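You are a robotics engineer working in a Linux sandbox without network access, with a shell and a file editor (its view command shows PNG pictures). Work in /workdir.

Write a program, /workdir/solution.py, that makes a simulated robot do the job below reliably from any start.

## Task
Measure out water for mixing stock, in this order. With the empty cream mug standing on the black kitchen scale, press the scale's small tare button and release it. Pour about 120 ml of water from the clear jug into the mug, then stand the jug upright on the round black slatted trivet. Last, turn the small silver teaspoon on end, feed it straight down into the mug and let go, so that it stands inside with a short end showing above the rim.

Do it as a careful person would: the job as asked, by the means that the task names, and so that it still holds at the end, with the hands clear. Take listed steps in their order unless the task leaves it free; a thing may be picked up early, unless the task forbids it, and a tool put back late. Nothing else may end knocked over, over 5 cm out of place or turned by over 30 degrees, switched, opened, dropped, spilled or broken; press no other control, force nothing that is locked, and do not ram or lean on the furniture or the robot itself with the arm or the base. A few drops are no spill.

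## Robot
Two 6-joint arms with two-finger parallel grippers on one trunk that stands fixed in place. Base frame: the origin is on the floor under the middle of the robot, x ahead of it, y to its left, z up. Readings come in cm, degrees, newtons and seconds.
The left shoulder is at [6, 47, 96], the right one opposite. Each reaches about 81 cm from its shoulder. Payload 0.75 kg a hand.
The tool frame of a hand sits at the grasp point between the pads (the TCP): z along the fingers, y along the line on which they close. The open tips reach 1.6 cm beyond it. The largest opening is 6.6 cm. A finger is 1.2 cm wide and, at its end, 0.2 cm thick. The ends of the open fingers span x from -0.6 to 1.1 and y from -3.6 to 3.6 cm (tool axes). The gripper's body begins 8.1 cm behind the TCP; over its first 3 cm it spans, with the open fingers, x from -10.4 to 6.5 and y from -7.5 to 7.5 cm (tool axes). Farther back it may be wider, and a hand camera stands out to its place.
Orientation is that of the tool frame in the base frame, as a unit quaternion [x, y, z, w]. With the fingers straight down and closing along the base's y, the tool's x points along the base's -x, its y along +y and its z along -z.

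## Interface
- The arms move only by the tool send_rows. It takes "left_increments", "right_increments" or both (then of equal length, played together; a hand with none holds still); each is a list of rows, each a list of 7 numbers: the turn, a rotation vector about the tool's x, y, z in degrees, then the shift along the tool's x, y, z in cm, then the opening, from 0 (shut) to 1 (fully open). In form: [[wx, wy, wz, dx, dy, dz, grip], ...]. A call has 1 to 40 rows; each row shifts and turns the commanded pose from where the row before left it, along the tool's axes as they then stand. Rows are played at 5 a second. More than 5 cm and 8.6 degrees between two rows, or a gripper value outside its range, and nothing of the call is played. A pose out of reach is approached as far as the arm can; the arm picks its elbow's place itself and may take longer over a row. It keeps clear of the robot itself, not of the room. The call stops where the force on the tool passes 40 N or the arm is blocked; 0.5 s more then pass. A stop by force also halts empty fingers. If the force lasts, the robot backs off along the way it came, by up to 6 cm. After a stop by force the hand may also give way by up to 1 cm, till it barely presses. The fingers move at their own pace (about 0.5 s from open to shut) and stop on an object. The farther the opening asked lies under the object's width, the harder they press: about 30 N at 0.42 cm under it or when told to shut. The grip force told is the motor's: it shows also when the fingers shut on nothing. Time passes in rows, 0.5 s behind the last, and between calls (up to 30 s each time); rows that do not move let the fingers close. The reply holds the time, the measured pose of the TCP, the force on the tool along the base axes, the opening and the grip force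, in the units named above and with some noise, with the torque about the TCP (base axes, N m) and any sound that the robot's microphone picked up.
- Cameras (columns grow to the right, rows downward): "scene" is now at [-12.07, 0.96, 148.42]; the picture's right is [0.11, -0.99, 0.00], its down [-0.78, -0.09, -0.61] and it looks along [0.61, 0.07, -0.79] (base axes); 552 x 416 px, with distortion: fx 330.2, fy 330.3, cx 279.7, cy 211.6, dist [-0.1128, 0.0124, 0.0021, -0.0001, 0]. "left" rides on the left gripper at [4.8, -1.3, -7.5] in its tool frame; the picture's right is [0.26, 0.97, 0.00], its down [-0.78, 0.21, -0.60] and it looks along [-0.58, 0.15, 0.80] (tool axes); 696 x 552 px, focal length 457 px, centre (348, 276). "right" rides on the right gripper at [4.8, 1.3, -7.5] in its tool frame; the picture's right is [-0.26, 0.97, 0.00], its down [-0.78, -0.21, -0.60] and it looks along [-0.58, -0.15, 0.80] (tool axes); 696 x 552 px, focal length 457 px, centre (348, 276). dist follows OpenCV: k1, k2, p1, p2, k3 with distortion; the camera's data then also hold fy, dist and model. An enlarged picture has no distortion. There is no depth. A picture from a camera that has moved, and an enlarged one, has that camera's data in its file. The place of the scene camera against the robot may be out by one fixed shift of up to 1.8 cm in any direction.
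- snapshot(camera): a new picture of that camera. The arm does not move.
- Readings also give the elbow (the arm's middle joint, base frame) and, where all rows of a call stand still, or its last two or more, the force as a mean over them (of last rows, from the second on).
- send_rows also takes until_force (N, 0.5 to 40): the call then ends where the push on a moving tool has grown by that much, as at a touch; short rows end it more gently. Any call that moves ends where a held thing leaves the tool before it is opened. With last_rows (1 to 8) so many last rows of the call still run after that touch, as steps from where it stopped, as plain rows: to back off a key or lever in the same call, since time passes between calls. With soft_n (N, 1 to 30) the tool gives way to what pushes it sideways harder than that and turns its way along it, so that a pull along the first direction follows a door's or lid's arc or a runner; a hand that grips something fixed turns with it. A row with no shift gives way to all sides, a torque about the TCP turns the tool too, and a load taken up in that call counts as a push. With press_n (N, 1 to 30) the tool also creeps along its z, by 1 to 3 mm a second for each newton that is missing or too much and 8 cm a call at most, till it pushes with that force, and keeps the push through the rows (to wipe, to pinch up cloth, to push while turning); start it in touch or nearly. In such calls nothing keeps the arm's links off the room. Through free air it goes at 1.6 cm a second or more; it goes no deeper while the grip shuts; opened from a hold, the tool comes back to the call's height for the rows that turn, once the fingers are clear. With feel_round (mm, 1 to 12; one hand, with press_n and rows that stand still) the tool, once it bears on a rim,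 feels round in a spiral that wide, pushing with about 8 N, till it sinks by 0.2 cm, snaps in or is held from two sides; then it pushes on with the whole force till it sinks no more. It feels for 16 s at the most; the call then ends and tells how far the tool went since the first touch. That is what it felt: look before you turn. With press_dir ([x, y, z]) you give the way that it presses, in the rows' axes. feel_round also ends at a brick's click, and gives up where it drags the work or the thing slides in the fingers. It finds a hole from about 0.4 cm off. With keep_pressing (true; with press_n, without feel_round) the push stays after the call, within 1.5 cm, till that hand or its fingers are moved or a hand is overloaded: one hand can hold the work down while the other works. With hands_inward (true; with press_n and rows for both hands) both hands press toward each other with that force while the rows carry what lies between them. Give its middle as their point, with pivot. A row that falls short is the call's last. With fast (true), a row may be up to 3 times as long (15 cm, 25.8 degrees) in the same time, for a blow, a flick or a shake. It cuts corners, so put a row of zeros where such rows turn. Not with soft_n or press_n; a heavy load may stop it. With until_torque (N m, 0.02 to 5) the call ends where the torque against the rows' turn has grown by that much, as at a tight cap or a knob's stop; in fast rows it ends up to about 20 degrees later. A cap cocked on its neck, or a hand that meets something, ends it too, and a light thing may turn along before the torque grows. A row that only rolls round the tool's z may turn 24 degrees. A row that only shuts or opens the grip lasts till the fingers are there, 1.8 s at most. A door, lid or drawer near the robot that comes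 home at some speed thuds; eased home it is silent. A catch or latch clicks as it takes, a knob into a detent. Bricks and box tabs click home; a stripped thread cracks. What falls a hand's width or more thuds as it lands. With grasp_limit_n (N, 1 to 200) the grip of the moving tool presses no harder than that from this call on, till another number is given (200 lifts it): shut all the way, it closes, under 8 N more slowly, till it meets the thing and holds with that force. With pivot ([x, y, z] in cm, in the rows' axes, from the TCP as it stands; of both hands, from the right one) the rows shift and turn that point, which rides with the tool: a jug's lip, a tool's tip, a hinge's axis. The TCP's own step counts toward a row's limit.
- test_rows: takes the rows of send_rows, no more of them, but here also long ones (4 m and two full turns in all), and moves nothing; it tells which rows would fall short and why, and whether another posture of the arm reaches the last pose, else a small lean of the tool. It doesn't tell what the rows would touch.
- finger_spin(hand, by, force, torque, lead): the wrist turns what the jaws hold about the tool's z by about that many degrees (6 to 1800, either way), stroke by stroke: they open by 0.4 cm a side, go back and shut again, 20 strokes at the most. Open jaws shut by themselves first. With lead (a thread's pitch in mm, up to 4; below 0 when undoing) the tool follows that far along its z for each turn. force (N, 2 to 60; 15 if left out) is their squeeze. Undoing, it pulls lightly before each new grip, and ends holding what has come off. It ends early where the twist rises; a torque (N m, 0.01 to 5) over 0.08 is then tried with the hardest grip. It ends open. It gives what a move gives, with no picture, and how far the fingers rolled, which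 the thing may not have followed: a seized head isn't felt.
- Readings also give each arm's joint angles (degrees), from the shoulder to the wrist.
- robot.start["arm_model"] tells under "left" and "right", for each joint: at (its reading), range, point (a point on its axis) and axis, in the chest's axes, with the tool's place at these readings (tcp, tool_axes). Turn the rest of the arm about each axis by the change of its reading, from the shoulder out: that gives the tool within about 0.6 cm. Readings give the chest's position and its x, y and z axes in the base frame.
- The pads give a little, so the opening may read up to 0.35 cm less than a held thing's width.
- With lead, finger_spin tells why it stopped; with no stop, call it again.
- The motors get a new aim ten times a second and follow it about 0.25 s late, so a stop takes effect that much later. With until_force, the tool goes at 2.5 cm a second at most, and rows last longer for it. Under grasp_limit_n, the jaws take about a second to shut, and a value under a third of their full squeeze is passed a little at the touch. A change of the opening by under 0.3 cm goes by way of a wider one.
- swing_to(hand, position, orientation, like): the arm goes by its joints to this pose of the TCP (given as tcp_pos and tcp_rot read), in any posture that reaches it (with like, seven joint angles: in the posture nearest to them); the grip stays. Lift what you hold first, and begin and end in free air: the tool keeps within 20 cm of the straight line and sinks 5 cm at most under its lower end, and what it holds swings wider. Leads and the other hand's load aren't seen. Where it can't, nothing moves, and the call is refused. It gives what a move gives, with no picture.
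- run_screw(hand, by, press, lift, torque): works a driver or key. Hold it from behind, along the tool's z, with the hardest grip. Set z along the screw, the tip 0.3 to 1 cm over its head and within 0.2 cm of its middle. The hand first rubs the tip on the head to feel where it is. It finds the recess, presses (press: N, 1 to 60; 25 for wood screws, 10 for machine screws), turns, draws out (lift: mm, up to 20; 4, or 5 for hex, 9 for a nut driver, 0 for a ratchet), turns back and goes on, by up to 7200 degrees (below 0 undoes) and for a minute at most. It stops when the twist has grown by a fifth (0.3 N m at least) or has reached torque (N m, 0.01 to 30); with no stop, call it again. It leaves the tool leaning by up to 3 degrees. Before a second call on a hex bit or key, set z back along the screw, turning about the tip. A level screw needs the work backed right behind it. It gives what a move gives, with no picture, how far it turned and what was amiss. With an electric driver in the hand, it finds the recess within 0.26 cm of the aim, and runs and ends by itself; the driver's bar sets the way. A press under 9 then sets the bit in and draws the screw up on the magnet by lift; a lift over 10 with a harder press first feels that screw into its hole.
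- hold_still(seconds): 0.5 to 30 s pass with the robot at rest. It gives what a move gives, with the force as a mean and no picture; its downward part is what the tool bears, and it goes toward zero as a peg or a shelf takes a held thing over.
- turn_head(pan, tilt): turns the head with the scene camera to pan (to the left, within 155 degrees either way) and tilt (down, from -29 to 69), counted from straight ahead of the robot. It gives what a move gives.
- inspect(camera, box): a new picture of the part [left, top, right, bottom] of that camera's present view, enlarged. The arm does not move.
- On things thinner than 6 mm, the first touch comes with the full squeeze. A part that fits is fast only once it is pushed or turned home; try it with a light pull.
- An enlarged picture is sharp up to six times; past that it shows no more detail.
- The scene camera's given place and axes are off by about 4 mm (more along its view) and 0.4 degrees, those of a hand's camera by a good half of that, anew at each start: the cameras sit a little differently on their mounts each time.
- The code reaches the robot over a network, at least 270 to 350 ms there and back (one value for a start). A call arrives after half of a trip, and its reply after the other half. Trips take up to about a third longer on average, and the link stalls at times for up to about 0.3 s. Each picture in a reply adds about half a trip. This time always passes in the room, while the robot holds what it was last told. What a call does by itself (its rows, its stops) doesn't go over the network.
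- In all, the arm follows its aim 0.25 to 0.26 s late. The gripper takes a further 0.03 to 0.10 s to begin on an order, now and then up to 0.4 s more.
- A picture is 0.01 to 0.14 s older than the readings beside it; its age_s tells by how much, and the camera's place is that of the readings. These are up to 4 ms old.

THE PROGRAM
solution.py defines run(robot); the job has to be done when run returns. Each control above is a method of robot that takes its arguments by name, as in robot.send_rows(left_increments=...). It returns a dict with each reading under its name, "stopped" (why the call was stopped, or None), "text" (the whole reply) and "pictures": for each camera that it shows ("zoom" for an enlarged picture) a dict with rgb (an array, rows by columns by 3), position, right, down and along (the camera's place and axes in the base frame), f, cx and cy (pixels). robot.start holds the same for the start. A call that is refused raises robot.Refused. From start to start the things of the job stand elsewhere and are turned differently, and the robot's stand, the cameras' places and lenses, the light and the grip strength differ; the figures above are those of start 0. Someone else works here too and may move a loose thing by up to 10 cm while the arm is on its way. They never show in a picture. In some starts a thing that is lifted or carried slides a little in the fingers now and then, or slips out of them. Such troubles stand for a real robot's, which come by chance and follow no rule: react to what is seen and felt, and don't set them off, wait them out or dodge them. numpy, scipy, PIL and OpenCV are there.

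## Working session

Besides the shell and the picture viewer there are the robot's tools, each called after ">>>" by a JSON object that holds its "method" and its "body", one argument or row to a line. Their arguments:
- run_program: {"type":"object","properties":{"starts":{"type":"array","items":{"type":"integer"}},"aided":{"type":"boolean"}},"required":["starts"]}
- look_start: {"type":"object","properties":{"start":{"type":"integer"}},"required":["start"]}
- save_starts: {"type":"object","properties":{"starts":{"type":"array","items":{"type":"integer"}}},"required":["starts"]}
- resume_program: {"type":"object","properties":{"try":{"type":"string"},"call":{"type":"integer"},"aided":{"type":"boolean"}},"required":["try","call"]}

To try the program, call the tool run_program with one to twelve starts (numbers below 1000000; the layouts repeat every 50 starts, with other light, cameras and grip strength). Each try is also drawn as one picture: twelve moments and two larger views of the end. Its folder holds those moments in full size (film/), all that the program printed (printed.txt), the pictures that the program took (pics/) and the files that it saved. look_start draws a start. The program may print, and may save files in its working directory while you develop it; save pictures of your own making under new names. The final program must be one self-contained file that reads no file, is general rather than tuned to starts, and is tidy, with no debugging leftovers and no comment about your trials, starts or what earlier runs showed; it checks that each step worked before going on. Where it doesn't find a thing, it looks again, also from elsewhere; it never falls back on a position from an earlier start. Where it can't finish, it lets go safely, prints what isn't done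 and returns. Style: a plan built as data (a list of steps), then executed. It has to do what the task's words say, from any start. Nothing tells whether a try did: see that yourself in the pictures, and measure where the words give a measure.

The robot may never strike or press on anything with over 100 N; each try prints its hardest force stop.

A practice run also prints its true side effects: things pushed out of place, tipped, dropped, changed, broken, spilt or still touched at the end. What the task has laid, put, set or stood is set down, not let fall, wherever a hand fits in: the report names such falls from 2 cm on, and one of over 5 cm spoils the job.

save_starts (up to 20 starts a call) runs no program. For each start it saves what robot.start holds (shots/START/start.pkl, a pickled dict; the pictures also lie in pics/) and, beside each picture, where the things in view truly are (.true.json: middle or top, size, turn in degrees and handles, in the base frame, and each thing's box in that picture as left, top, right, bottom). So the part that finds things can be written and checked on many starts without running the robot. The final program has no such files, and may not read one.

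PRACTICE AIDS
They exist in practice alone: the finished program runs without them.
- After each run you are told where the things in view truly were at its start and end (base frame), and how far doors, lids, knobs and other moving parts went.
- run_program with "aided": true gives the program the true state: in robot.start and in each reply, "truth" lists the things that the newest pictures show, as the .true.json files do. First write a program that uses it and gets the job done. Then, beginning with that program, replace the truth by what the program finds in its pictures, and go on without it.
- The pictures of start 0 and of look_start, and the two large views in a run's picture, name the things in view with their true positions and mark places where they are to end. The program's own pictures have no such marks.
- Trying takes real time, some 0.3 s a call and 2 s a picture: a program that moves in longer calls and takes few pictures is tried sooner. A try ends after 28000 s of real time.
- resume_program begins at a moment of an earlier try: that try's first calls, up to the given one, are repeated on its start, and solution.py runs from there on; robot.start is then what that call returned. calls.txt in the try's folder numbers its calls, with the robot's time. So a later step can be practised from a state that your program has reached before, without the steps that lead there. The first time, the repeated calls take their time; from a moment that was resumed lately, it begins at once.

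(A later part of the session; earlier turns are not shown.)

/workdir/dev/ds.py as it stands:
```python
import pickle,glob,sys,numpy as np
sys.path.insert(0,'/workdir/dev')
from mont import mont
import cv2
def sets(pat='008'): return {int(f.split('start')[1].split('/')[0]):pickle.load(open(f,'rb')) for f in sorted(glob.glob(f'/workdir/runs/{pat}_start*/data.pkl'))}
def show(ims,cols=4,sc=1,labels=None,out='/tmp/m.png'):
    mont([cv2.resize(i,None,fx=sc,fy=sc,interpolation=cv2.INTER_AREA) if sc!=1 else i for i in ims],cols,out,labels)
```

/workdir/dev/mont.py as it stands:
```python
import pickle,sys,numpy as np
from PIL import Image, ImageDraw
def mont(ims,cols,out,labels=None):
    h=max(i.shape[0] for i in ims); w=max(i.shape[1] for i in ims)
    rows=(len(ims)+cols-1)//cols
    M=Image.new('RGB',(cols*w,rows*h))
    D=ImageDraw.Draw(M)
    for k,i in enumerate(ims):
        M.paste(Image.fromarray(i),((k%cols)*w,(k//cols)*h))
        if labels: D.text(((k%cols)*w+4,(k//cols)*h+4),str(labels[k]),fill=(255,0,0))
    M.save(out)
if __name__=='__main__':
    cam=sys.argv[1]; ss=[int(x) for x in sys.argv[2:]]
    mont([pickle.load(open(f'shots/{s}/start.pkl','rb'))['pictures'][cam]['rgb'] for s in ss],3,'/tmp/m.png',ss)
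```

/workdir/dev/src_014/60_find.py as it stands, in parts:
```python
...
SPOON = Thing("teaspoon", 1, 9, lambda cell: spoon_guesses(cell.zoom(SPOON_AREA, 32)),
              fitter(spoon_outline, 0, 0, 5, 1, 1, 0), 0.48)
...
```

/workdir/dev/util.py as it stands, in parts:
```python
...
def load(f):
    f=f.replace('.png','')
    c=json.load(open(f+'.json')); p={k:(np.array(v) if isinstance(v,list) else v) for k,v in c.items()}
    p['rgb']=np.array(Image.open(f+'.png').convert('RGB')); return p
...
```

```bash
cd /workdir; awk '/=== pick up/{f=1} f' runs/024_start32/log.txt | cut -c1-260 | head -60; cat runs/024_start32/printed.txt; ls runs/024_start32 runs/024_start32/film
```

```text
[140 197.4] === pick up the teaspoon
[141 197.4] fit#38 panel m=0.75 at [34.   7.9 85. ] yaw 0 lean 0 moved [ 0. -0. -0.] [0. 0. 0.]  | kitchen scale:[34.0, 8.1, 85.9] yaw -90.0 tilt 0 z [85.0, 86.8]
[142 197.4] fit#39 mug m=0.49 at [35.7  7.9 86.8] yaw 0 lean 0 moved [-0.  0.  0.] [0. 0. 0.]  | mug:[35.8, 6.3, 91.5] yaw -90.0 tilt 0 z [86.8, 96.3]
[146 202.1] fit#40 spoon m=0.72 at [31.9 34.3 85. ] yaw 100 lean 0 moved [0.6 0.1 0. ] [0.  0.  2.3] ctr [31.9 34.3 85.7] | teaspoon:[32.1, 34.5, 85.7] yaw 99.0 tilt 0 z [85.0, 86.4]
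[147 210.0]   left rows 24 pos [32.99, 29.25, 95.09] F [1.6, -1.7, 7.3] w 4.48 q [33.5, -3.2, 0.0, 115.2, -0.3, 67.4, 133.3]  
[148 211.0]   left rows 1 pos [32.78, 29.32, 94.5] F [1.2, -2.5, 7.3] w 4.48 q [33.5, -2.9, 0.0, 116.0, -0.1, 66.7, 133.2]  
[149 211.0] fit#41 spoon m=0.73 at [31.7 34.4 84.7] yaw 100 lean 0 moved [-0.2  0.2 -0.4] [-0.3 -0.1  0.7] ctr [31.7 34.4 85.4] | teaspoon:[32.1, 34.5, 85.7] yaw 99.0 tilt 0 z [85.0, 86.4]
[150 213.8]   left rows 6 pos [32.65, 29.41, 89.22] F [3.2, -1.4, 7.2] w 4.48 q [33.6, 2.1, 0.0, 121.4, -0.4, 56.8, 134.5]  
[151 213.8] fit#42 spoon m=0.69 at [31.7 34.6 84.6] yaw 100 lean 1 moved [ 0.1  0.2 -0.1] [-0.1 -0.2 -0. ] ctr [31.7 34.6 85.3] | teaspoon:[32.1, 34.5, 85.7] yaw 99.0 tilt 0 z [85.0, 86.4]
[152 215.8]   left rows 2 pos [32.58, 29.6, 87.31] F [2.4, -3.1, 7.7] w 2.78 q [33.5, 3.7, 0.0, 123.8, -0.5, 52.2, 134.0]  
[153 220.6]   left rows 20 pos [32.65, 29.59, 86.72] F [3.2, -1.1, 17.1] w 2.8 q [33.3, 4.4, 0.0, 124.3, -0.3, 50.8, 133.7]  
[154 222.2]   left rows 3 pos [32.48, 29.45, 86.68] F [-1.2, -0.3, 15.4] w 0.79 q [33.7, 4.4, 0.0, 124.4, -0.3, 50.7, 133.8]  
[155 224.6]   left rows 8 pos [32.09, 29.91, 90.06] F [-1.6, 1.1, -11.3] w 0.79 q [33.4, 0.8, 0.0, 121.1, -0.4, 59.9, 133.9]  
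[155 224.6] === stand the teaspoon in the mug
[156 228.9]   left rows 25 pos [29.57, 13.36, 115.6] F [-7.4, 3.6, -8.6] w 0.0 q [32.6, -7.5, 0.0, 97.5, 55.0, 72.5, 113.2] stopped in row 18 (left hand): the held thing left the tool; the commanded pose is now the measured one 
[156 228.9] TROUBLE the left arm did not get there: stopped in row 18 (left hand): the held thing left the tool; the commanded pose is now the measured one
[157 231.3]   left rows 3 pos [29.61, 13.49, 115.55] F [0.0, -0.9, 1.1] w 3.5 q [32.6, -7.5, 0.0, 97.2, 54.2, 72.8, 113.3]  
[158 236.2]   left rows 20 pos [28.1, 44.98, 116.58] F [1.6, 1.3, -8.3] w 3.5 q [4.6, -21.6, 0.0, 91.2, 0.8, 111.6, 5.1]  
[158 236.2] === pick up the teaspoon
[159 236.2] fit#43 panel m=0.70 at [34.   7.9 85. ] yaw 0 lean 0 moved [-0. -0.  0.] [ 0.  0. -0.]  | kitchen scale:[34.0, 8.1, 85.9] yaw -90.0 tilt 0 z [85.0, 86.8]
[160 236.2] fit#44 mug m=0.49 at [35.7  7.9 86.8] yaw 0 lean 0 moved [-0.  0.  0.] [0. 0. 0.]  | mug:[35.8, 6.3, 91.5] yaw -90.0 tilt 0 z [86.8, 96.3]
[161 236.2] fit#45 spoon m=0.12 at [31.8 34.7 85. ] yaw 99 lean 0 moved [-0.2  0.5  0. ] [ 0.   0.  -1.2] ctr [31.8 34.7 85.7] | teaspoon:[26.8, 11.3, 87.4] yaw 11.0 tilt 13 z [86.3, 88.5]
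[165 239.9] fit#46 spoon m=0.19 at [49.2  7.2 85. ] yaw -118 lean 0 moved [2.8 2.1 0. ] [0.  0.  1.9] ctr [49.2  7.2 85.7] | teaspoon:[26.8, 11.3, 87.4] yaw 11.0 tilt 13 z [86.3, 88.5]
[166 239.9] fit#47 spoon m=0.29 at [56.7 48.5 85. ] yaw -109 lean 0 moved [ 4.5 -1.1  0. ] [ 0.   0.  -3.8] ctr [56.7 48.5 85.7] | teaspoon:[26.8, 11.3, 87.4] yaw 11.0 tilt 13 z [86.3, 88.5]
[167 239.9] fit#48 spoon m=0.11 at [48.1 43.9 85. ] yaw 58 lean 0 moved [-0.5  0.8  0. ] [0.  0.  5.2] ctr [48.1 43.9 85.7] | teaspoon:[26.8, 11.3, 87.4] yaw 11.0 tilt 13 z [86.3, 88.5]
[168 239.9] fit#49 spoon m=0.16 at [47.5 13.4 85. ] yaw 159 lean 0 moved [ 0.9 -0.4  0. ] [0.  0.  1.5] ctr [47.5 13.4 85.7] | teaspoon:[26.8, 11.3, 87.4] yaw 11.0 tilt 13 z [86.3, 88.5]
[169 239.9] fit#50 spoon m=0.24 at [38.2 16.7 85. ] yaw -6 lean 0 moved [-0.9  1.3  0. ] [0.  0.  1.9] ctr [38.2 16.7 85.7] | teaspoon:[26.8, 11.3, 87.4] yaw 11.0 tilt 13 z [86.3, 88.5]
[170 239.9] fit#51 spoon m=0.29 at [65.1 27.8 85. ] yaw -174 lean 0 moved [-0.3  1.2  0. ] [0. 0. 6.] ctr [65.1 27.8 85.7] | teaspoon:[26.8, 11.3, 87.4] yaw 11.0 tilt 13 z [86.3, 88.5]
[171 239.9] fit#52 spoon m=0.09 at [41.1 -2.2 85. ] yaw 50 lean 0 moved [ 0.2 -0.8  0. ] [0. 0. 5.] ctr [41.1 -2.2 85.7] | teaspoon:[26.8, 11.3, 87.4] yaw 11.0 tilt 13 z [86.3, 88.5]
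[175 247.6] fit#53 spoon m=0.18 at [49.3  7.  85. ] yaw -117 lean 0 moved [2.7 1.8 0. ] [0.  0.  2.9] ctr [49.3  7.  85.7] | teaspoon:[26.8, 11.3, 87.4] yaw 11.0 tilt 13 z [86.3, 88.5]
[176 247.6] fit#54 spoon m=0.22 at [51.2 46.  85. ] yaw -118 lean 0 moved [-1.  -3.4  0. ] [  0.    0.  -13.1] ctr [51.2 46.  85.7] | teaspoon:[26.8, 11.3, 87.4] yaw 11.0 tilt 13 z [86.3, 88.5]
[177 247.6] fit#55 spoon m=0.15 at [48.9 44.6 85. ] yaw -125 lean 0 moved [-0.8  0.2  0. ] [ 0.   0.  -5.4] ctr [48.9 44.6 85.7] | teaspoon:[26.8, 11.3, 87.4] yaw 11.0 tilt 13 z [86.3, 88.5]
[178 247.6] fit#56 spoon m=0.17 at [47.7 12.8 85. ] yaw 152 lean 0 moved [ 0.6 -0.3  0. ] [0.  0.  1.9] ctr [47.7 12.8 85.7] | teaspoon:[26.8, 11.3, 87.4] yaw 11.0 tilt 13 z [86.3, 88.5]
[179 247.6] fit#57 spoon m=0.19 at [38.2 16.5 85. ] yaw -7 lean 0 moved [-0.9  1.1  0. ] [0. 0. 0.] ctr [38.2 16.5 85.7] | teaspoon:[26.8, 11.3, 87.4] yaw 11.0 tilt 13 z [86.3, 88.5]
[180 247.6] fit#58 spoon m=0.08 at [41.4 -2.3 85. ] yaw 53 lean 0 moved [ 0.3 -0.9  0. ] [0.  0.  7.5] ctr [41.4 -2.3 85.7] | teaspoon:[26.8, 11.3, 87.4] yaw 11.0 tilt 13 z [86.3, 88.5]
[181 247.6] fit#59 spoon m=0.30 at [64.9 27.8 85. ] yaw -175 lean 0 moved [0.  1.2 0. ] [0.  0.  5.5] ctr [64.9 27.8 85.7] | teaspoon:[26.8, 11.3, 87.4] yaw 11.0 tilt 13 z [86.3, 88.5]
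[185 255.5] fit#60 spoon m=0.09 at [46.4  4.6 85. ] yaw 63 lean 0 moved [ 0.3 -0.2  0. ] [0.  0.  3.5] ctr [46.4  4.6 85.7] | teaspoon:[26.8, 11.3, 87.4] yaw 11.0 tilt 13 z [86.3, 88.5]
[186 255.5] fit#61 spoon m=0.33 at [56.6 48.6 85. ] yaw -108 lean 0 moved [ 4.7 -1.   0. ] [ 0.   0.  -3.4] ctr [56.6 48.6 85.7] | teaspoon:[26.8, 11.3, 87.4] yaw 11.0 tilt 13 z [86.3, 88.5]
[187 255.5] fit#62 spoon m=0.24 at [37.9 16.8 85. ] yaw -5 lean 0 moved [-0.8  0.9  0. ] [0.  0.  2.1] ctr [37.9 16.8 85.7] | teaspoon:[26.8, 11.3, 87.4] yaw 11.0 tilt 13 z [86.3, 88.5]
[188 255.5] fit#63 spoon m=0.26 at [63.6 27.4 85. ] yaw -178 lean 0 moved [0.2 0.2 0. ] [0.  0.  2.1] ctr [63.6 27.4 85.7] | teaspoon:[26.8, 11.3, 87.4] yaw 11.0 tilt 13 z [86.3, 88.5]
[189 255.5] fit#64 spoon m=0.16 at [47.4 14.1 85. ] yaw 166 lean 0 moved [ 1.3 -0.3  0. ] [0.  0.  0.7] ctr [47.4 14.1 85.7] | teaspoon:[26.8, 11.3, 87.4] yaw 11.0 tilt 13 z [86.3, 88.5]
[190 255.5] fit#65 spoon m=0.16 at [48.8 45.  85. ] yaw -124 lean 0 moved [-0.8 -0.1  0. ] [ 0.   0.  -4.3] ctr [48.8 45.  85.7] | teaspoon:[26.8, 11.3, 87.4] yaw 11.0 tilt 13 z [86.3, 88.5]
[191 255.5] fit#66 spoon m=0.09 at [41.1 -2.2 85. ] yaw 53 lean 0 moved [ 0.2 -1.1  0. ] [0.  0.  7.6] ctr [41.1 -2.2 85.7] | teaspoon:[26.8, 11.3, 87.4] yaw 11.0 tilt 13 z [86.3, 88.5]
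[191 255.5] TROUBLE the teaspoon was not found
[191 255.5] === pick up the teaspoon
[192 255.5] fit#67 panel m=0.71 at [33.8  8.  85. ] yaw 0 lean 0 moved [-0.1  0.  -0. ] [0. 0. 0.]  | kitchen scale:[34.0, 8.1, 85.9] yaw -90.0 tilt 0 z [85.0, 86.8]
[193 255.5] fit#68 mug m=0.50 at [35.6  8.  86.8] yaw 0 lean 0 moved [-0.  0.  0.] [0. 0. 0.]  | mug:[35.8, 6.3, 91.5] yaw -90.0 tilt 0 z [86.8, 96.3]
[194 255.5] fit#69 spoon m=0.15 at [32.6 34.2 85. ] yaw 94 lean 0 moved [ 0.6 -0.1  0. ] [ 0.   0.  -5.8] ctr [32.6 34.2 85.7] | teaspoon:[26.8, 11.3, 87.4] yaw 11.0 tilt 13 z [86.3, 88.5]
[198 265.6] fit#70 spoon m=0.19 at [49.2  7.2 85. ] yaw -118 lean 0 moved [2.6 1.8 0. ] [0.  0.  1.5] ctr [49.2  7.2 85.7] | teaspoon:[26.8, 11.3, 87.4] yaw 11.0 tilt 13 z [86.3, 88.5]
[199 265.6] fit#71 spoon m=0.25 at [51.1 46.1 85. ] yaw -118 lean 0 moved [-1.1 -3.5  0. ] [  0.    0.  -13.2] ctr [51.1 46.1 85.7] | teaspoon:[26.8, 11.3, 87.4] yaw 11.0 tilt 13 z [86.3, 88.5]
[200 265.6] fit#72 spoon m=0.19 at [46.9 44.1 85. ] yaw -109 lean 0 moved [-2.5 -0.   0. ] [ 0.  0. 11.] ctr [46.9 44.1 85.7] | teaspoon:[26.8, 11.3, 87.4] yaw 11.0 tilt 13 z [86.3, 88.5]
[201 265.6] fit#73 spoon m=0.15 at [47.6 13.4 85. ] yaw 158 lean 0 moved [ 1.  -0.5  0. ] [0.  0.  0.9] ctr [47.6 13.4 85.7] | teaspoon:[26.8, 11.3, 87.4] yaw 11.0 tilt 13 z [86.3, 88.5]
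[202 265.6] fit#74 spoon m=0.27 at [65.4 27.8 85. ] yaw -174 lean 0 moved [0.  1.2 0. ] [0.  0.  5.9] ctr [65.4 27.8 85.7] | teaspoon:[26.8, 11.3, 87.4] yaw 11.0 tilt 13 z [86.3, 88.5]
[203 265.6] fit#75 spoon m=0.23 at [38.3 16.7 85. ] yaw -5 lean 0 moved [-0.8  1.1  0. ] [0.  0.  2.2] ctr [38.3 16.7 85.7] | teaspoon:[26.8, 11.3, 87.4] yaw 11.0 tilt 13 z [86.3, 88.5]
[204 265.6] fit#76 spoon m=0.09 at [41.3 -2.3 85. ] yaw 53 lean 0 moved [ 0.2 -0.9  0. ] [0.  0.  7.5] ctr [41.3 -2.3 85.7] | teaspoon:[26.8, 11.3, 87.4] yaw 11.0 tilt 13 z [86.3, 88.5]
[208 273.6] fit#77 spoon m=0.18 at [49.3  6.9 85. ] yaw -117 lean 0 moved [2.7 2.  0. ] [0.  0.  2.7] ctr [49.3  6.9 85.7] | teaspoon:[26.8, 11.3, 87.4] yaw 11.0 tilt 13 z [86.3, 88.5]
[209 273.6] fit#78 spoon m=0.28 at [56.8 48.2 85. ] yaw -109 lean 0 moved [ 4.7 -1.2  0. ] [ 0.   0.  -3.8] ctr [56.8 48.2 85.7] | teaspoon:[26.8, 11.3, 87.4] yaw 11.0 tilt 13 z [86.3, 88.5]
[210 273.6] fit#79 spoon m=0.15 at [49.  44.8 85. ] yaw -126 lean 0 moved [-0.8  0.1  0. ] [ 0.   0.  -5.8] ctr [49.  44.8 85.7] | teaspoon:[26.8, 11.3, 87.4] yaw 11.0 tilt 13 z [86.3, 88.5]
[211 273.6] fit#80 spoon m=0.14 at [47.6 12.9 85. ] yaw 151 lean 0 moved [ 0.4 -0.2  0. ] [0.  0.  0.7] ctr [47.6 12.9 85.7] | teaspoon:[26.8, 11.3, 87.4] yaw 11.0 tilt 13 z [86.3, 88.5]
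[212 273.6] fit#81 spoon m=0.19 at [38.4 16.5 85. ] yaw -7 lean 0 moved [-0.8  1.3  0. ] [0.  0.  0.1] ctr [38.4 16.5 85.7] | teaspoon:[26.8, 11.3, 87.4] yaw 11.0 tilt 13 z [86.3, 88.5]
Could not stand the teaspoon in the mug: the left arm did not get there: stopped in row 18 (left hand): the held thing left the tool; the commanded pose is now the measured one.
Could not pick up the teaspoon: the teaspoon was not found.
Could not pick up the teaspoon: the teaspoon was not found.
Could not pick up the teaspoon: the teaspoon was not found.
Could not pick up the teaspoon: the teaspoon was not found.
Could not pick up the teaspoon: the teaspoon was not found.
Not done: pick up the teaspoon; stand the teaspoon in the mug; confirm that the teaspoon is in the mug.
runs/024_start32:
calls.txt
film
film.png
fit000_panel.jpg
fit001_mug.jpg
fit002_jug.jpg
fit003_trivet.jpg
fit004_panel.jpg
fit005_panel.jpg
fit006_panel.jpg
fit007_mug.jpg
fit008_jug.jpg
fit009_jug.jpg
fit010_jug.jpg
fit011_jug.jpg
fit012_jug.jpg
fit013_jug.jpg
fit014_jug.jpg
fit015_jug.jpg
fit016_panel.jpg
fit017_mug.jpg
fit018_mug.jpg
fit019_jug.jpg
fit020_jug.jpg
fit021_mug.jpg
fit022_jug.jpg
fit023_jug.jpg
fit024_mug.jpg
fit025_jug.jpg
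fit026_jug.jpg
fit027_mug.jpg
fit028_jug.jpg
fit029_jug.jpg
fit030_jug.jpg
fit031_jug.jpg
fit032_trivet.jpg
fit033_jug.jpg
fit034_jug.jpg
fit035_trivet.jpg
fit036_jug.jpg
fit037_trivet.jpg
fit038_panel.jpg
fit039_mug.jpg
fit040_spoon.jpg
fit041_spoon.jpg
fit042_spoon.jpg
fit043_panel.jpg
fit044_mug.jpg
fit045_spoon.jpg
fit046_spoon.jpg
fit047_spoon.jpg
fit048_spoon.jpg
fit049_spoon.jpg
fit050_spoon.jpg
fit051_spoon.jpg
fit052_spoon.jpg
fit053_spoon.jpg
fit054_spoon.jpg
fit055_spoon.jpg
fit056_spoon.jpg
fit057_spoon.jpg
fit058_spoon.jpg
fit059_spoon.jpg
fit060_spoon.jpg
fit061_spoon.jpg
fit062_spoon.jpg
fit063_spoon.jpg
fit064_spoon.jpg
fit065_spoon.jpg
fit066_spoon.jpg
fit067_panel.jpg
fit068_mug.jpg
fit069_spoon.jpg
fit070_spoon.jpg
fit071_spoon.jpg
fit072_spoon.jpg
fit073_spoon.jpg
fit074_spoon.jpg
fit075_spoon.jpg
fit076_spoon.jpg
fit077_spoon.jpg
fit078_spoon.jpg
fit079_spoon.jpg
fit080_spoon.jpg
fit081_spoon.jpg
fit082_spoon.jpg
fit083_spoon.jpg
fit084_spoon.jpg
fit085_spoon.jpg
fit086_spoon.jpg
fit087_spoon.jpg
fit088_spoon.jpg
fit089_spoon.jpg
fit090_spoon.jpg
fit091_panel.jpg
fit092_mug.jpg
fit093_spoon.jpg
fit094_spoon.jpg
fit095_spoon.jpg
fit096_spoon.jpg
fit097_spoon.jpg
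fit098_spoon.jpg
fit099_spoon.jpg
fit100_spoon.jpg
fit101_spoon.jpg
fit102_spoon.jpg
fit103_spoon.jpg
fit104_spoon.jpg
fit105_spoon.jpg
fit106_spoon.jpg
fit107_spoon.jpg
fit108_spoon.jpg
fit109_spoon.jpg
fit110_spoon.jpg
fit111_spoon.jpg
fit112_spoon.jpg
fit113_spoon.jpg
fit114_spoon.jpg
fit115_panel.jpg
fit116_mug.jpg
fit117_spoon.jpg
fit118_spoon.jpg
fit119_spoon.jpg
fit120_spoon.jpg
fit121_spoon.jpg
fit122_spoon.jpg
fit123_spoon.jpg
fit124_spoon.jpg
fit125_spoon.jpg
fit126_spoon.jpg
fit127_spoon.jpg
fit128_spoon.jpg
fit129_spoon.jpg
fit130_spoon.jpg
fit131_spoon.jpg
fit132_spoon.jpg
fit133_spoon.jpg
fit134_spoon.jpg
fit135_spoon.jpg
fit136_spoon.jpg
fit137_spoon.jpg
fit138_spoon.jpg
fit139_panel.jpg
fit140_mug.jpg
fit141_spoon.jpg
fit142_spoon.jpg
fit143_spoon.jpg
fit144_spoon.jpg
fit145_spoon.jpg
fit146_spoon.jpg
fit147_spoon.jpg
fit148_spoon.jpg
fit149_spoon.jpg
fit150_spoon.jpg
fit151_spoon.jpg
fit152_spoon.jpg
fit153_spoon.jpg
fit154_spoon.jpg
fit155_spoon.jpg
fit156_spoon.jpg
fit157_spoon.jpg
fit158_spoon.jpg
fit159_spoon.jpg
fit160_spoon.jpg
fit161_spoon.jpg
fit162_spoon.jpg
fits.pkl
log.txt
pics
printed.txt
solution.py

runs/024_start32/film:
00_0s.png
01_18s.png
02_45s.png
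03_84s.png
04_112s.png
05_139s.png
06_176s.png
07_214s.png
08_256s.png
09_300s.png
10_335s.png
11_368s.png
```

```bash
cd /workdir; cat dev/mf.py; cat dev/L.py; python3 dev/mf.py 3 0.8 runs/024_start36/fit038_spoon.jpg runs/024_start36/fit039_spoon.jpg runs/024_start36/fit043_spoon.jpg runs/024_start36/fit044_spoon.jpg runs/024_start36/fit046_spoon.jpg runs/024_start36/fit049_spoon.jpg
```

```text
import sys,numpy as np,os
sys.path.insert(0,'/workdir/dev')
from mont import mont
from PIL import Image
cols=int(sys.argv[1]); sc=float(sys.argv[2]); fs=sys.argv[3:]
ims=[]
for f in fs:
    i=Image.open(f).convert('RGB')
    if sc!=1: i=i.resize((int(i.width*sc),int(i.height*sc)),Image.LANCZOS)
    ims.append(np.array(i))
mont(ims,cols,'/tmp/m.png',[f.replace('runs/','').replace('/pics','')[-32:] for f in fs])
import glob,sys
sys.path.insert(0,'/workdir/dev')
for _f in sorted(glob.glob('/workdir/src/*.py')): exec(open(_f).read())
from ds import sets,show
import time,pickle,json
np.set_printoptions(precision=2, suppress=True, linewidth=170)
def draw(view,outline,frame,col=(255,0,0),im=None):
    im=view.rgb.copy() if im is None else im
    p,t=outline(carry(inverse(frame),view.eye))
    for u in view.project(carry(frame,p)): cv2.circle(im,(int(round(u[0]*8)),int(round(u[1]*8))),7,col,-1,cv2.LINE_AA,3)
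    return im
def tjug(T): j=T['water jug']; return shift(*j['centre'][:2],j['foot_top_z'][0])@turn_z(j['yaw'])@shift(-1.65)
def tscale(T): return shift(*T['kitchen scale']['centre'][:2],85)
def tmug(T): m=T['mug']; return shift(*m['centre'][:2],86.8)@turn_z(m['yaw'])@shift(-1.85)
def ttriv(T): return shift(*T['trivet']['centre'][:2],85)
def tspoon(T): m=T['teaspoon']; return shift(*m['centre'][:2],85)@turn_z(m['yaw'])
class FakeCell:
    def __init__(s,readings): s.readings=readings
def mkview(e,cam='scene'):
    c=FakeCell(e['readings']); A={k:Arm(c,k) for k in('left','right')}
    if cam=='scene': return View(e['pic'],A['left'].hulls()+A['right'].hulls())
    a=A[cam]; return View(e['pic'],[carry(a.tool,h) for h in finger_hulls(a.width)])
def masked(v): return (v.rgb*(0.6+0.4*v.open_part[...,None])+np.array([100,0,0])*(1-v.open_part[...,None])*0.9).clip(0,255).astype(np.uint8)
def fview(f):
    v=View.__new__(View); v.__dict__.update(f['view']); v.rgb=cv2.imdecode(f['jpg'],1); v.fields={}; return v
```

View /tmp/m.png

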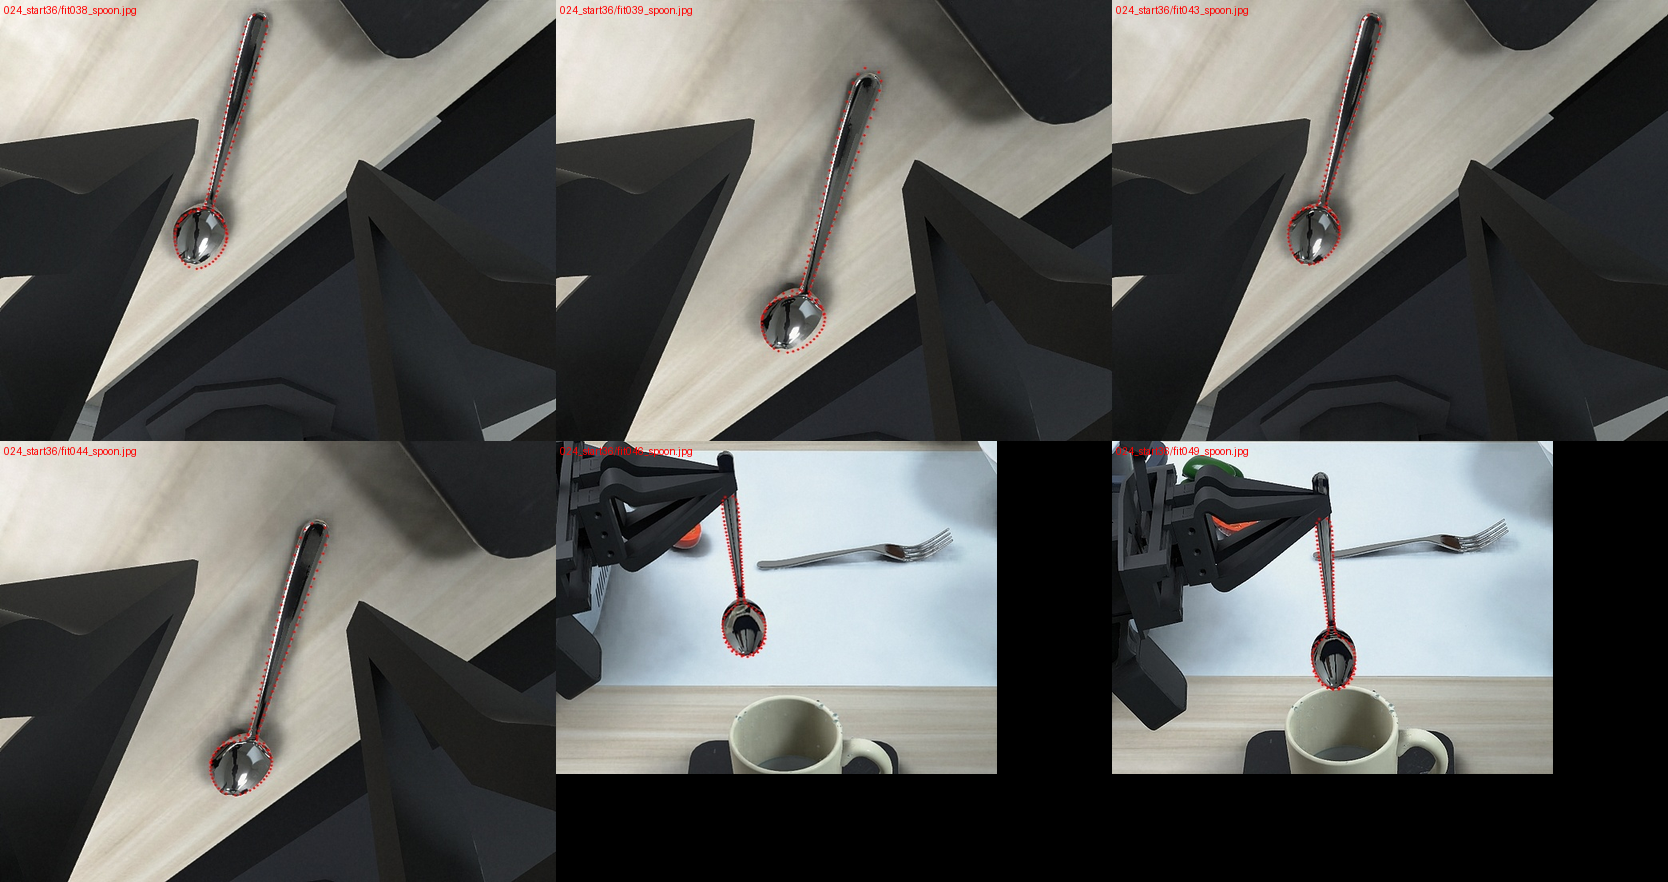

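```bash
cd /workdir; cat dev/lay.py; ls shots | head -50 | tr '\n' ' '; python3 - <<'P'
import json,glob
import numpy as np
for n in range(40):
    fs=glob.glob(f'/workdir/shots/{n}/**/*scene*.true.json',recursive=True)
    if not fs: print(n,'none'); continue
    T=json.load(open(fs[0]))
    if isinstance(T,dict): T=T.get('things',T)
    out=[]
    for t in T:
        if 'centre' not in t: continue
        c=t['centre']
        if t['name']=='teaspoon': out.insert(0,f"SPOON({c[0]:.0f},{c[1]:.0f},y{t['yaw']:.0f})")
        elif t['name']=='kitchen scale': out.insert(0,f"scale({c[0]:.0f},{c[1]:.0f})")
        elif c[1]>10 and c[0]<62 and t['name'] not in('mug',): out.append(f"{t['name']}({c[0]:.0f},{c[1]:.0f},top{t.get('foot_top_z',[0,0])[1]:.0f},s{t.get('size')})")
    print(n,' '.join(out))
P
```

```text
exec(open('dev/L.py').read())
def truth(n):
    T={}
    for f in glob.glob(f'shots/{n}/pics/*.true.json'):
        j=json.load(open(f))
        for t in (j if isinstance(j,list) else j.get('things',j.get('truth',[]))):
            if 'centre' in t: T[t['name']]=t
    return T
def job_of(n):
    T=truth(n); j=Job.__new__(Job)
    j.scale=tscale(T) if 'kitchen scale' in T else tmug(T)@turn_z(90)@inverse(MUG_ON_SCALE)
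    j.mug=j.scale@MUG_ON_SCALE@turn_z(-90); j.jug=tjug(T) if 'water jug' in T else None; j.trivet=ttriv(T) if 'trivet' in T else None
    j.spoon=tspoon(T) if 'teaspoon' in T else None
    return j
if __name__=='__main__':
  rows=[]
  for n in range(40):
    j=job_of(n)
    if j.jug is None: print(n,'no jug'); continue
    best=max(range(-105,-84,5),key=lambda yaw:j.grip_rating(facing(j.jug,yaw)))
    g=facing(j.jug,best)@JUG_GRIP; pre=facing(j.jug,best)@shift(-1.5)@JUG_GRIP@shift(z=-13)
    w=lambda t:np.linalg.norm(carry(t,[0,0,-HAND])-SHOULDERS['right'])
    rows.append((w(pre),f"{n:2d} jug {place(j.jug)[:2]} yaw {heading(j.jug):5.0f} scale {place(j.scale)[:2]} trivet {None if j.trivet is None else place(j.trivet)[:2]} best {best} rating {j.grip_rating(facing(j.jug,best)):5.1f} wrist pre {w(pre):5.1f} grip {w(g):5.1f} q {joints_for('right',pre).round()} {joints_for('right',g)[2].round()}"))
  for r in sorted(rows): print(r[1])
0 1 10 11 12 13 14 15 16 17 18 19 2 20 21 22 23 24 25 26 27 28 29 3 30 31 32 33 34 35 36 37 38 39 4 5 6 7 8 9 0 scale(34,10) SPOON(28,39,y-70) heat knob(48,41,top0,sNone)
1 scale(34,6) SPOON(23,24,y-61)
2 scale(39,6) SPOON(39,28,y151)
3 scale(39,1) SPOON(33,23,y-64) heat knob(53,36,top0,sNone)
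4 scale(44,2) SPOON(32,27,y77)
5 scale(44,10) SPOON(45,26,y146)
6 scale(44,12) SPOON(37,27,y5)
7 scale(38,7) SPOON(40,30,y-129)
8 scale(38,7) SPOON(36,24,y6)
9 scale(39,8) SPOON(30,35,y21)
10 scale(32,2) SPOON(36,34,y176)
11 scale(39,1) SPOON(31,25,y96) heat knob(53,31,top0,sNone)
12 scale(39,-1) SPOON(41,26,y136) heat knob(53,41,top0,sNone)
13 scale(40,2) SPOON(37,28,y31)
14 scale(39,7) SPOON(29,39,y156) heat knob(53,36,top0,sNone)
15 scale(39,13) SPOON(33,41,y-69)
16 scale(39,1) SPOON(35,29,y-43) heat knob(53,31,top0,sNone)
17 scale(39,8) SPOON(37,39,y96) heat knob(53,41,top0,sNone)
18 scale(35,2) SPOON(44,18,y-136)
19 scale(32,7) SPOON(34,30,y134)
20 scale(39,16) SPOON(28,44,y45)
21 scale(44,4) SPOON(43,21,y127)
22 scale(35,2) SPOON(42,30,y163)
23 scale(33,7) SPOON(37,34,y-146)
24 scale(39,8) SPOON(35,36,y64) heat knob(53,41,top0,sNone)
25 scale(36,2) SPOON(38,22,y-22)
26 scale(44,7) SPOON(48,36,y98)
27 scale(39,11) SPOON(32,44,y151)
28 scale(39,-0) SPOON(34,32,y-158) heat knob(53,31,top0,sNone)
29 scale(34,2) SPOON(28,20,y106) heat knob(48,36,top0,sNone)
30 scale(44,10) SPOON(46,28,y148)
31 scale(39,-3) SPOON(39,32,y-134) heat knob(53,31,top0,sNone)
32 scale(34,8) SPOON(32,34,y99)
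33 scale(30,2) SPOON(35,30,y61)
34 scale(34,6) SPOON(28,23,y-170) heat knob(48,36,top0,sNone)
35 scale(39,7) SPOON(37,25,y88) heat knob(53,36,top0,sNone)
36 scale(39,4) SPOON(31,21,y115) heat knob(53,36,top0,sNone)
37 scale(41,2) SPOON(38,30,y-41) heat knob(58,41,top0,sNone)
38 scale(44,10) SPOON(48,37,y-156)
39 scale(34,14) SPOON(33,38,y-121) heat knob(48,46,top0,sNone)
```

```bash
cd /workdir; python3 dev/mf.py 4 0.85 $(for n in 0 1 2 3 4 5 6 7 8 9 10 11 12 13 14 15; do ls shots/$n/pics/*scene.png | head -1; done)
```

```text
(no output)
```

View /tmp/m.png

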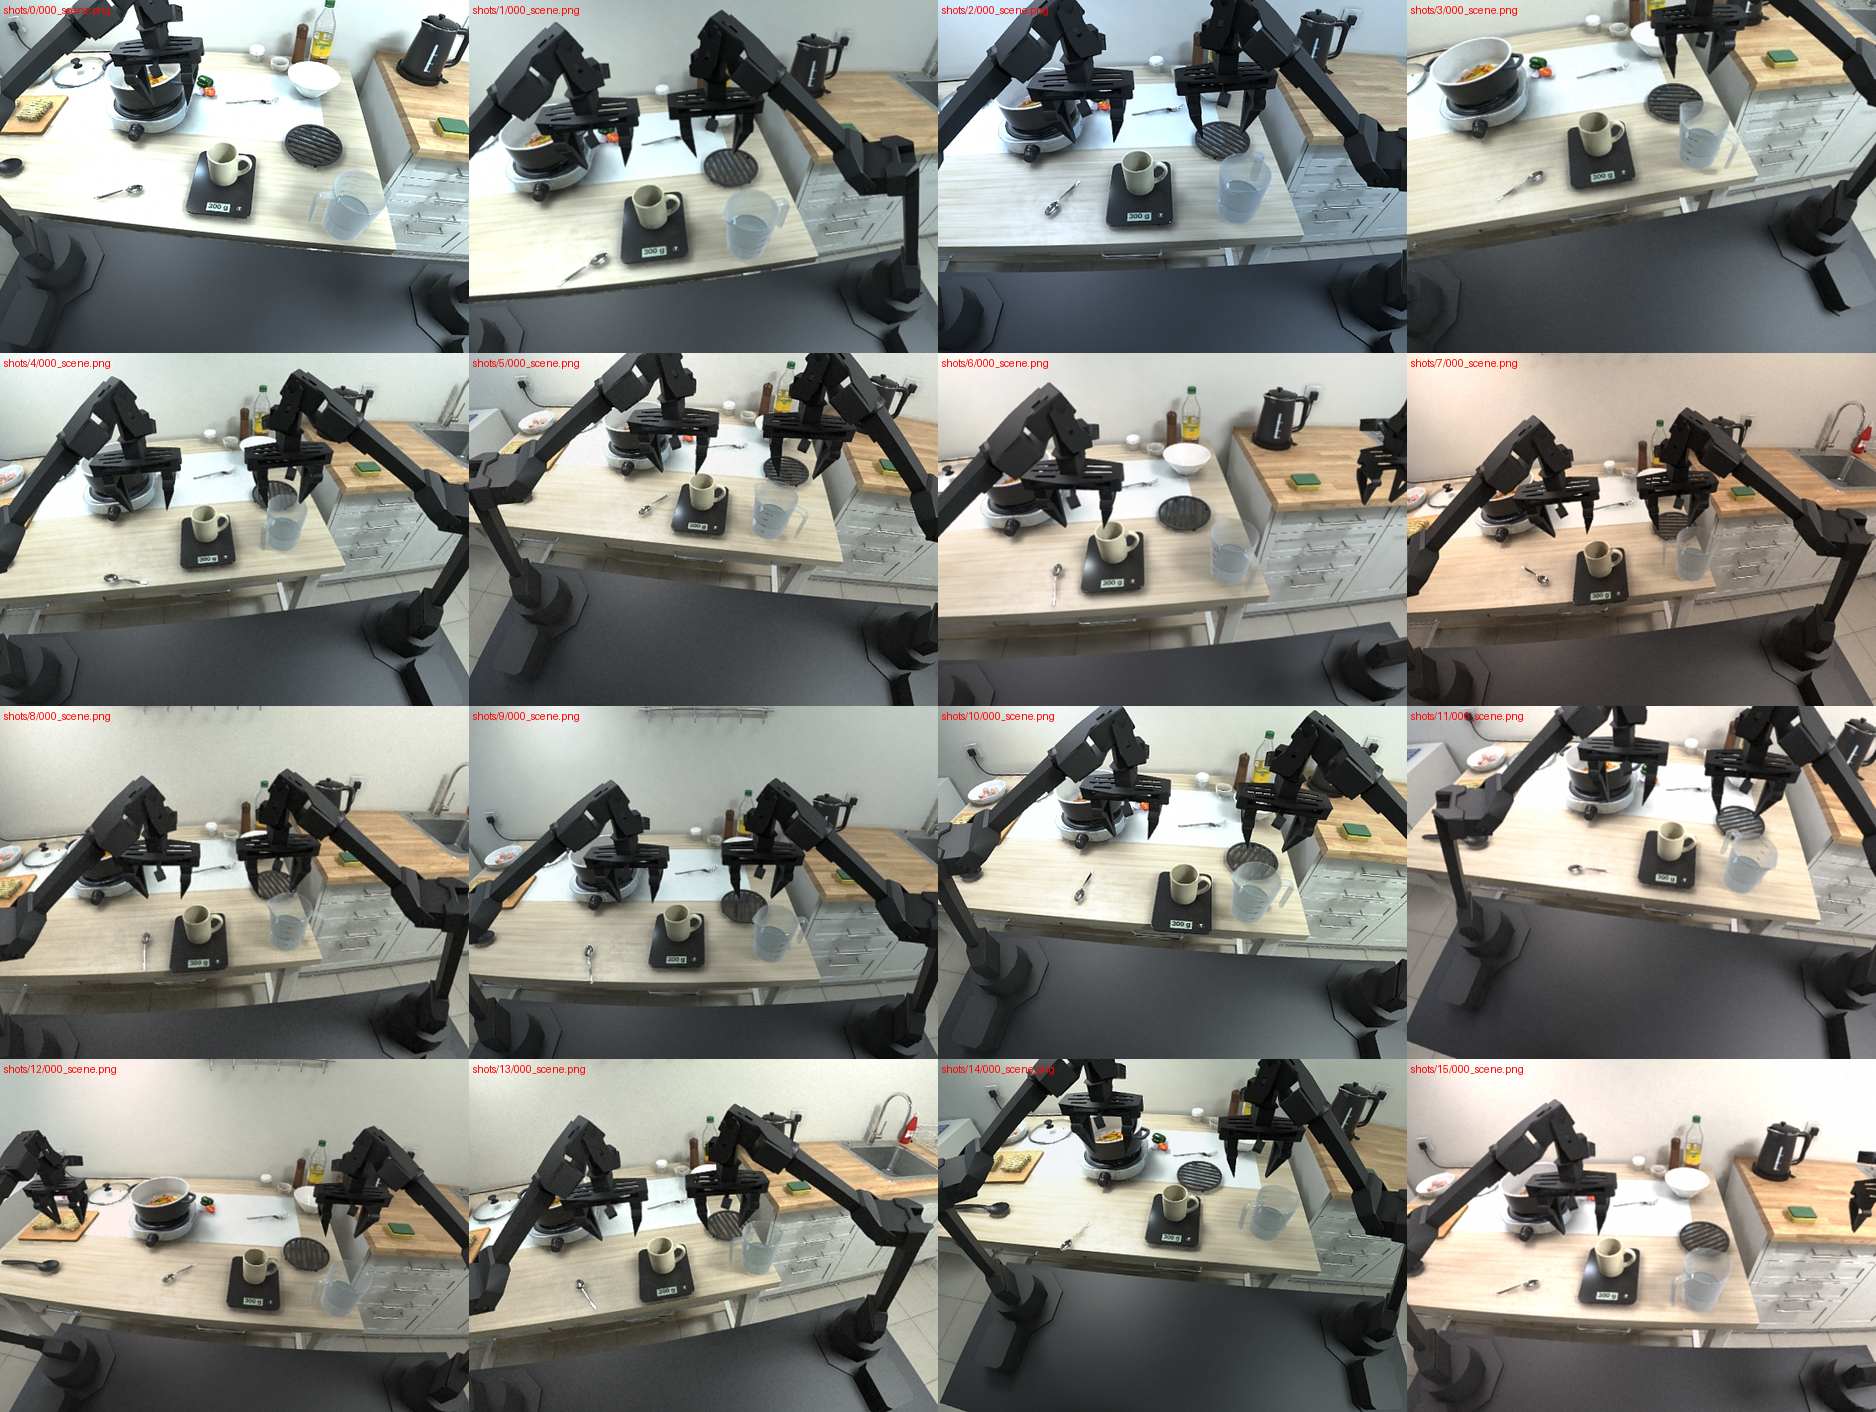

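```bash
cd /workdir; grep -l "left the tool" runs/*/log.txt runs/*/calls.txt 2>/dev/null; for f in $(grep -l "left the tool" runs/*/log.txt); do echo "## $f"; grep -B3 -A8 "left the tool" $f | grep -E "rows|spoon m" | cut -c1-250 | head -9; done; grep -h "missed the teaspoon" runs/*/log.txt | wc -l; grep -l "missed the teaspoon" runs/*/log.txt
```

```text
runs/012_start3/log.txt
runs/013_start19/log.txt
runs/014_start19/log.txt
runs/024_start32/log.txt
runs/024_start39/log.txt
## runs/012_start3/log.txt
[161 220.8]   left rows 8 pos [30.51, 27.8, 90.02] F [-1.2, -0.1, -10.6] w 0.78 q [37.9, 1.5, 0.0, 120.4, 0.2, 61.1, -30.5]  
[163 222.6]   left rows 40 pos [30.79, 27.63, 90.87] F [2.2, -1.9, 6.4] w 0.0 q [37.9, 0.8, 0.0, 119.4, 0.2, 62.2, -30.5] stopped in row 2 (left hand): the held thing left the tool; the commanded pose is now the measured one 
[164 224.2]   left rows 3 pos [30.75, 27.64, 90.8] F [-0.1, 0.4, 5.2] w 3.51 q [37.9, 0.8, 0.0, 119.5, 0.2, 62.1, -30.5]  
[165 226.7]   left rows 8 pos [30.9, 27.55, 100.89] F [0.2, -0.3, -9.3] w 3.51 q [37.9, -4.3, 0.0, 104.9, 0.2, 83.9, -30.5]  
[166 230.5]   left rows 15 pos [27.91, 45.28, 116.76] F [0.9, -2.0, -9.8] w 3.51 q [3.3, -22.5, 0.0, 91.5, 1.4, 111.2, 3.6]  
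[169 230.5] fit#42 spoon m=0.67 at [32.8 24.4 85. ] yaw -58 lean 0 moved [0.1 1.7 0. ] [0.  0.  4.8] ctr [32.8 24.4 85.7] | teaspoon:[32.7, 24.9, 85.7] yaw -58.0 tilt 0 z [85.0, 86.4]
[170 237.9]   left rows 20 pos [30.69, 28.32, 95.89] F [1.3, -1.9, 6.7] w 4.49 q [37.7, -6.9, 0.0, 117.7, -0.9, 67.6, -20.0]  
## runs/013_start19/log.txt
[158 235.0]   left rows 1 pos [37.2, 26.41, 87.42] F [1.2, -2.5, 4.7] w 2.78 q [33.0, 12.9, 0.0, 110.5, 1.0, 57.0, 160.6]  
[159 239.9]   left rows 20 pos [37.25, 26.48, 86.83] F [-0.9, -0.1, 9.4] w 2.78 q [32.9, 13.5, 0.0, 111.0, 1.0, 55.8, 160.3]  
[160 241.5]   left rows 3 pos [37.2, 26.43, 86.8] F [4.3, -2.4, 7.1] w 0.78 q [32.9, 13.5, 0.0, 111.1, 1.1, 55.8, 160.2]  
[161 243.4]   left rows 8 pos [36.86, 26.7, 87.84] F [5.5, -3.1, 4.5] w 0.0 q [32.9, 12.7, 0.0, 109.9, 1.0, 59.5, 160.3] stopped in row 6 (left hand): the held thing left the tool; the commanded pose is now the measured one 
[162 245.1]   left rows 3 pos [36.8, 26.71, 87.73] F [1.3, -1.1, 0.6] w 3.51 q [32.9, 12.7, 0.0, 110.2, 1.1, 59.1, 160.3]  
[163 247.7]   left rows 8 pos [36.91, 26.8, 98.05] F [-0.1, -0.4, -9.0] w 3.51 q [32.6, 6.2, 0.0, 97.6, 1.0, 80.1, 160.3]  
[164 254.0]   left rows 27 pos [27.78, 45.19, 117.18] F [0.7, -2.2, -9.9] w 3.51 q [3.7, -22.9, 0.0, 91.0, 1.2, 111.3, 4.4]  
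[167 254.0] fit#43 spoon m=0.54 at [34.9 30.9 85. ] yaw 122 lean 0 moved [0.7 0.9 0. ] [  0.    0.  -11.5] ctr [34.9 30.9 85.7] | teaspoon:[35.1, 31.0, 85.7] yaw 124.0 tilt 18 z [84.6, 86.9]
[168 263.1]   left rows 27 pos [37.91, 26.55, 95.84] F [1.8, -3.2, 6.8] w 4.49 q [33.0, 5.6, 0.0, 102.8, -0.8, 70.0, 155.2]  
## runs/014_start19/log.txt
[162 241.3]   left rows 1 pos [37.22, 26.53, 87.27] F [-1.5, 1.7, 2.5] w 2.78 q [33.0, 13.2, 0.0, 110.4, 0.6, 57.2, 160.3]  
[163 246.2]   left rows 20 pos [37.53, 26.31, 86.81] F [0.1, 0.2, 9.9] w 2.78 q [33.0, 13.7, 0.0, 110.6, 0.5, 55.5, 160.3]  
[164 247.9]   left rows 3 pos [37.5, 26.24, 86.96] F [-1.7, 0.5, 11.0] w 0.41 q [33.2, 13.5, 0.0, 110.6, 0.6, 55.6, 160.3]  
[165 249.7]   left rows 8 pos [37.14, 26.51, 87.43] F [4.4, -1.5, 2.2] w 0.0 q [33.1, 13.2, 0.0, 110.0, 0.6, 58.2, 160.3] stopped in row 5 (left hand): the held thing left the tool; the commanded pose is now the measured one 
[166 251.4]   left rows 3 pos [37.17, 26.49, 87.41] F [5.9, -4.8, 3.0] w 3.51 q [33.1, 13.2, 0.0, 110.0, 0.6, 58.0, 160.3]  
[167 253.9]   left rows 8 pos [37.11, 26.62, 97.75] F [0.5, -0.9, -9.4] w 3.51 q [33.0, 6.2, 0.0, 98.2, 0.5, 78.5, 160.4]  
[168 260.2]   left rows 27 pos [27.92, 45.32, 117.08] F [2.5, -2.7, -8.0] w 3.51 q [3.2, -22.7, 0.0, 91.0, 1.4, 111.1, 3.8]  
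[171 260.2] fit#42 spoon m=0.53 at [35.3 30.9 85. ] yaw 116 lean 0 moved [1.1 0.8 0. ] [  0.    0.  -17.8] ctr [35.3 30.9 85.7] | teaspoon:[35.6, 31.1, 85.7] yaw 114.0 tilt 13 z [84.7, 86.8]
[172 269.4]   left rows 26 pos [37.69, 26.19, 95.89] F [2.6, -0.6, 6.3] w 4.49 q [33.6, 5.6, 0.0, 102.7, -0.7, 70.0, 149.9]  
## runs/024_start32/log.txt
[154 222.2]   left rows 3 pos [32.48, 29.45, 86.68] F [-1.2, -0.3, 15.4] w 0.79 q [33.7, 4.4, 0.0, 124.4, -0.3, 50.7, 133.8]  
[155 224.6]   left rows 8 pos [32.09, 29.91, 90.06] F [-1.6, 1.1, -11.3] w 0.79 q [33.4, 0.8, 0.0, 121.1, -0.4, 59.9, 133.9]  
[156 228.9]   left rows 25 pos [29.57, 13.36, 115.6] F [-7.4, 3.6, -8.6] w 0.0 q [32.6, -7.5, 0.0, 97.5, 55.0, 72.5, 113.2] stopped in row 18 (left hand): the held thing left the tool; the commanded pose is now the measured one 
[157 231.3]   left rows 3 pos [29.61, 13.49, 115.55] F [0.0, -0.9, 1.1] w 3.5 q [32.6, -7.5, 0.0, 97.2, 54.2, 72.8, 113.3]  
[158 236.2]   left rows 20 pos [28.1, 44.98, 116.58] F [1.6, 1.3, -8.3] w 3.5 q [4.6, -21.6, 0.0, 91.2, 0.8, 111.6, 5.1]  
[161 236.2] fit#45 spoon m=0.12 at [31.8 34.7 85. ] yaw 99 lean 0 moved [-0.2  0.5  0. ] [ 0.   0.  -1.2] ctr [31.8 34.7 85.7] | teaspoon:[26.8, 11.3, 87.4] yaw 11.0 tilt 13 z [86.3, 88.5]
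[165 239.9] fit#46 spoon m=0.19 at [49.2  7.2 85. ] yaw -118 lean 0 moved [2.8 2.1 0. ] [0.  0.  1.9] ctr [49.2  7.2 85.7] | teaspoon:[26.8, 11.3, 87.4] yaw 11.0 tilt 13 z [86.3, 88.5]
[166 239.9] fit#47 spoon m=0.29 at [56.7 48.5 85. ] yaw -109 lean 0 moved [ 4.5 -1.1  0. ] [ 0.   0.  -3.8] ctr [56.7 48.5 85.7] | teaspoon:[26.8, 11.3, 87.4] yaw 11.0 tilt 13 z [86.3, 88.5]
## runs/024_start39/log.txt
[185 267.1]   left rows 3 pos [42.78, 48.94, 86.66] F [-1.1, 0.2, 5.4] w 0.8 q [-3.2, 13.1, 0.0, 112.1, 0.4, 55.7, -122.2]  
[186 269.6]   left rows 8 pos [42.22, 48.87, 90.06] F [-1.9, 0.8, -9.0] w 0.8 q [-3.2, 10.0, 0.0, 109.0, 0.4, 64.0, -122.2]  
[187 271.8]   left rows 40 pos [42.09, 48.4, 104.32] F [3.9, 0.3, 5.7] w 0.0 q [-2.5, 2.0, 0.0, 90.8, 0.6, 89.6, -121.1] stopped in row 7 (left hand): the held thing left the tool; the commanded pose is now the measured one 
[188 273.5]   left rows 3 pos [42.06, 48.44, 104.1] F [2.5, 0.0, 5.0] w 3.5 q [-2.6, 2.0, 0.0, 91.2, 0.6, 89.2, -121.2]  
[189 275.9]   left rows 8 pos [42.49, 48.69, 115.33] F [-15.9, 0.3, -13.1] w 3.5 q [-2.9, 6.3, 0.0, 64.0, 0.6, 112.3, -121.4]  
[190 281.0]   left rows 21 pos [28.12, 44.86, 116.96] F [10.4, 0.4, 11.2] w 3.5 q [5.4, -21.7, 0.0, 90.5, 0.1, 111.8, 5.5]  
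[193 281.0] fit#53 spoon m=0.63 at [36.9 46.8 85. ] yaw -136 lean 0 moved [-2.8  2.   0. ] [  0.    0.  -14.8] ctr [36.9 46.8 85.7] | teaspoon:[37.9, 46.8, 85.8] yaw -137.0 tilt 176 z [84.7, 86.9]
[194 289.7]   left rows 26 pos [40.64, 50.35, 95.42] F [1.5, 0.2, 6.2] w 4.5 q [-5.5, 0.7, 0.0, 109.9, 0.0, 68.2, -141.1]  
24
runs/011_start1/log.txt
runs/011_start14/log.txt
runs/011_start38/log.txt
runs/011_start7/log.txt
runs/012_start10/log.txt
runs/013_start15/log.txt
runs/024_start36/log.txt
runs/024_start39/log.txt
```

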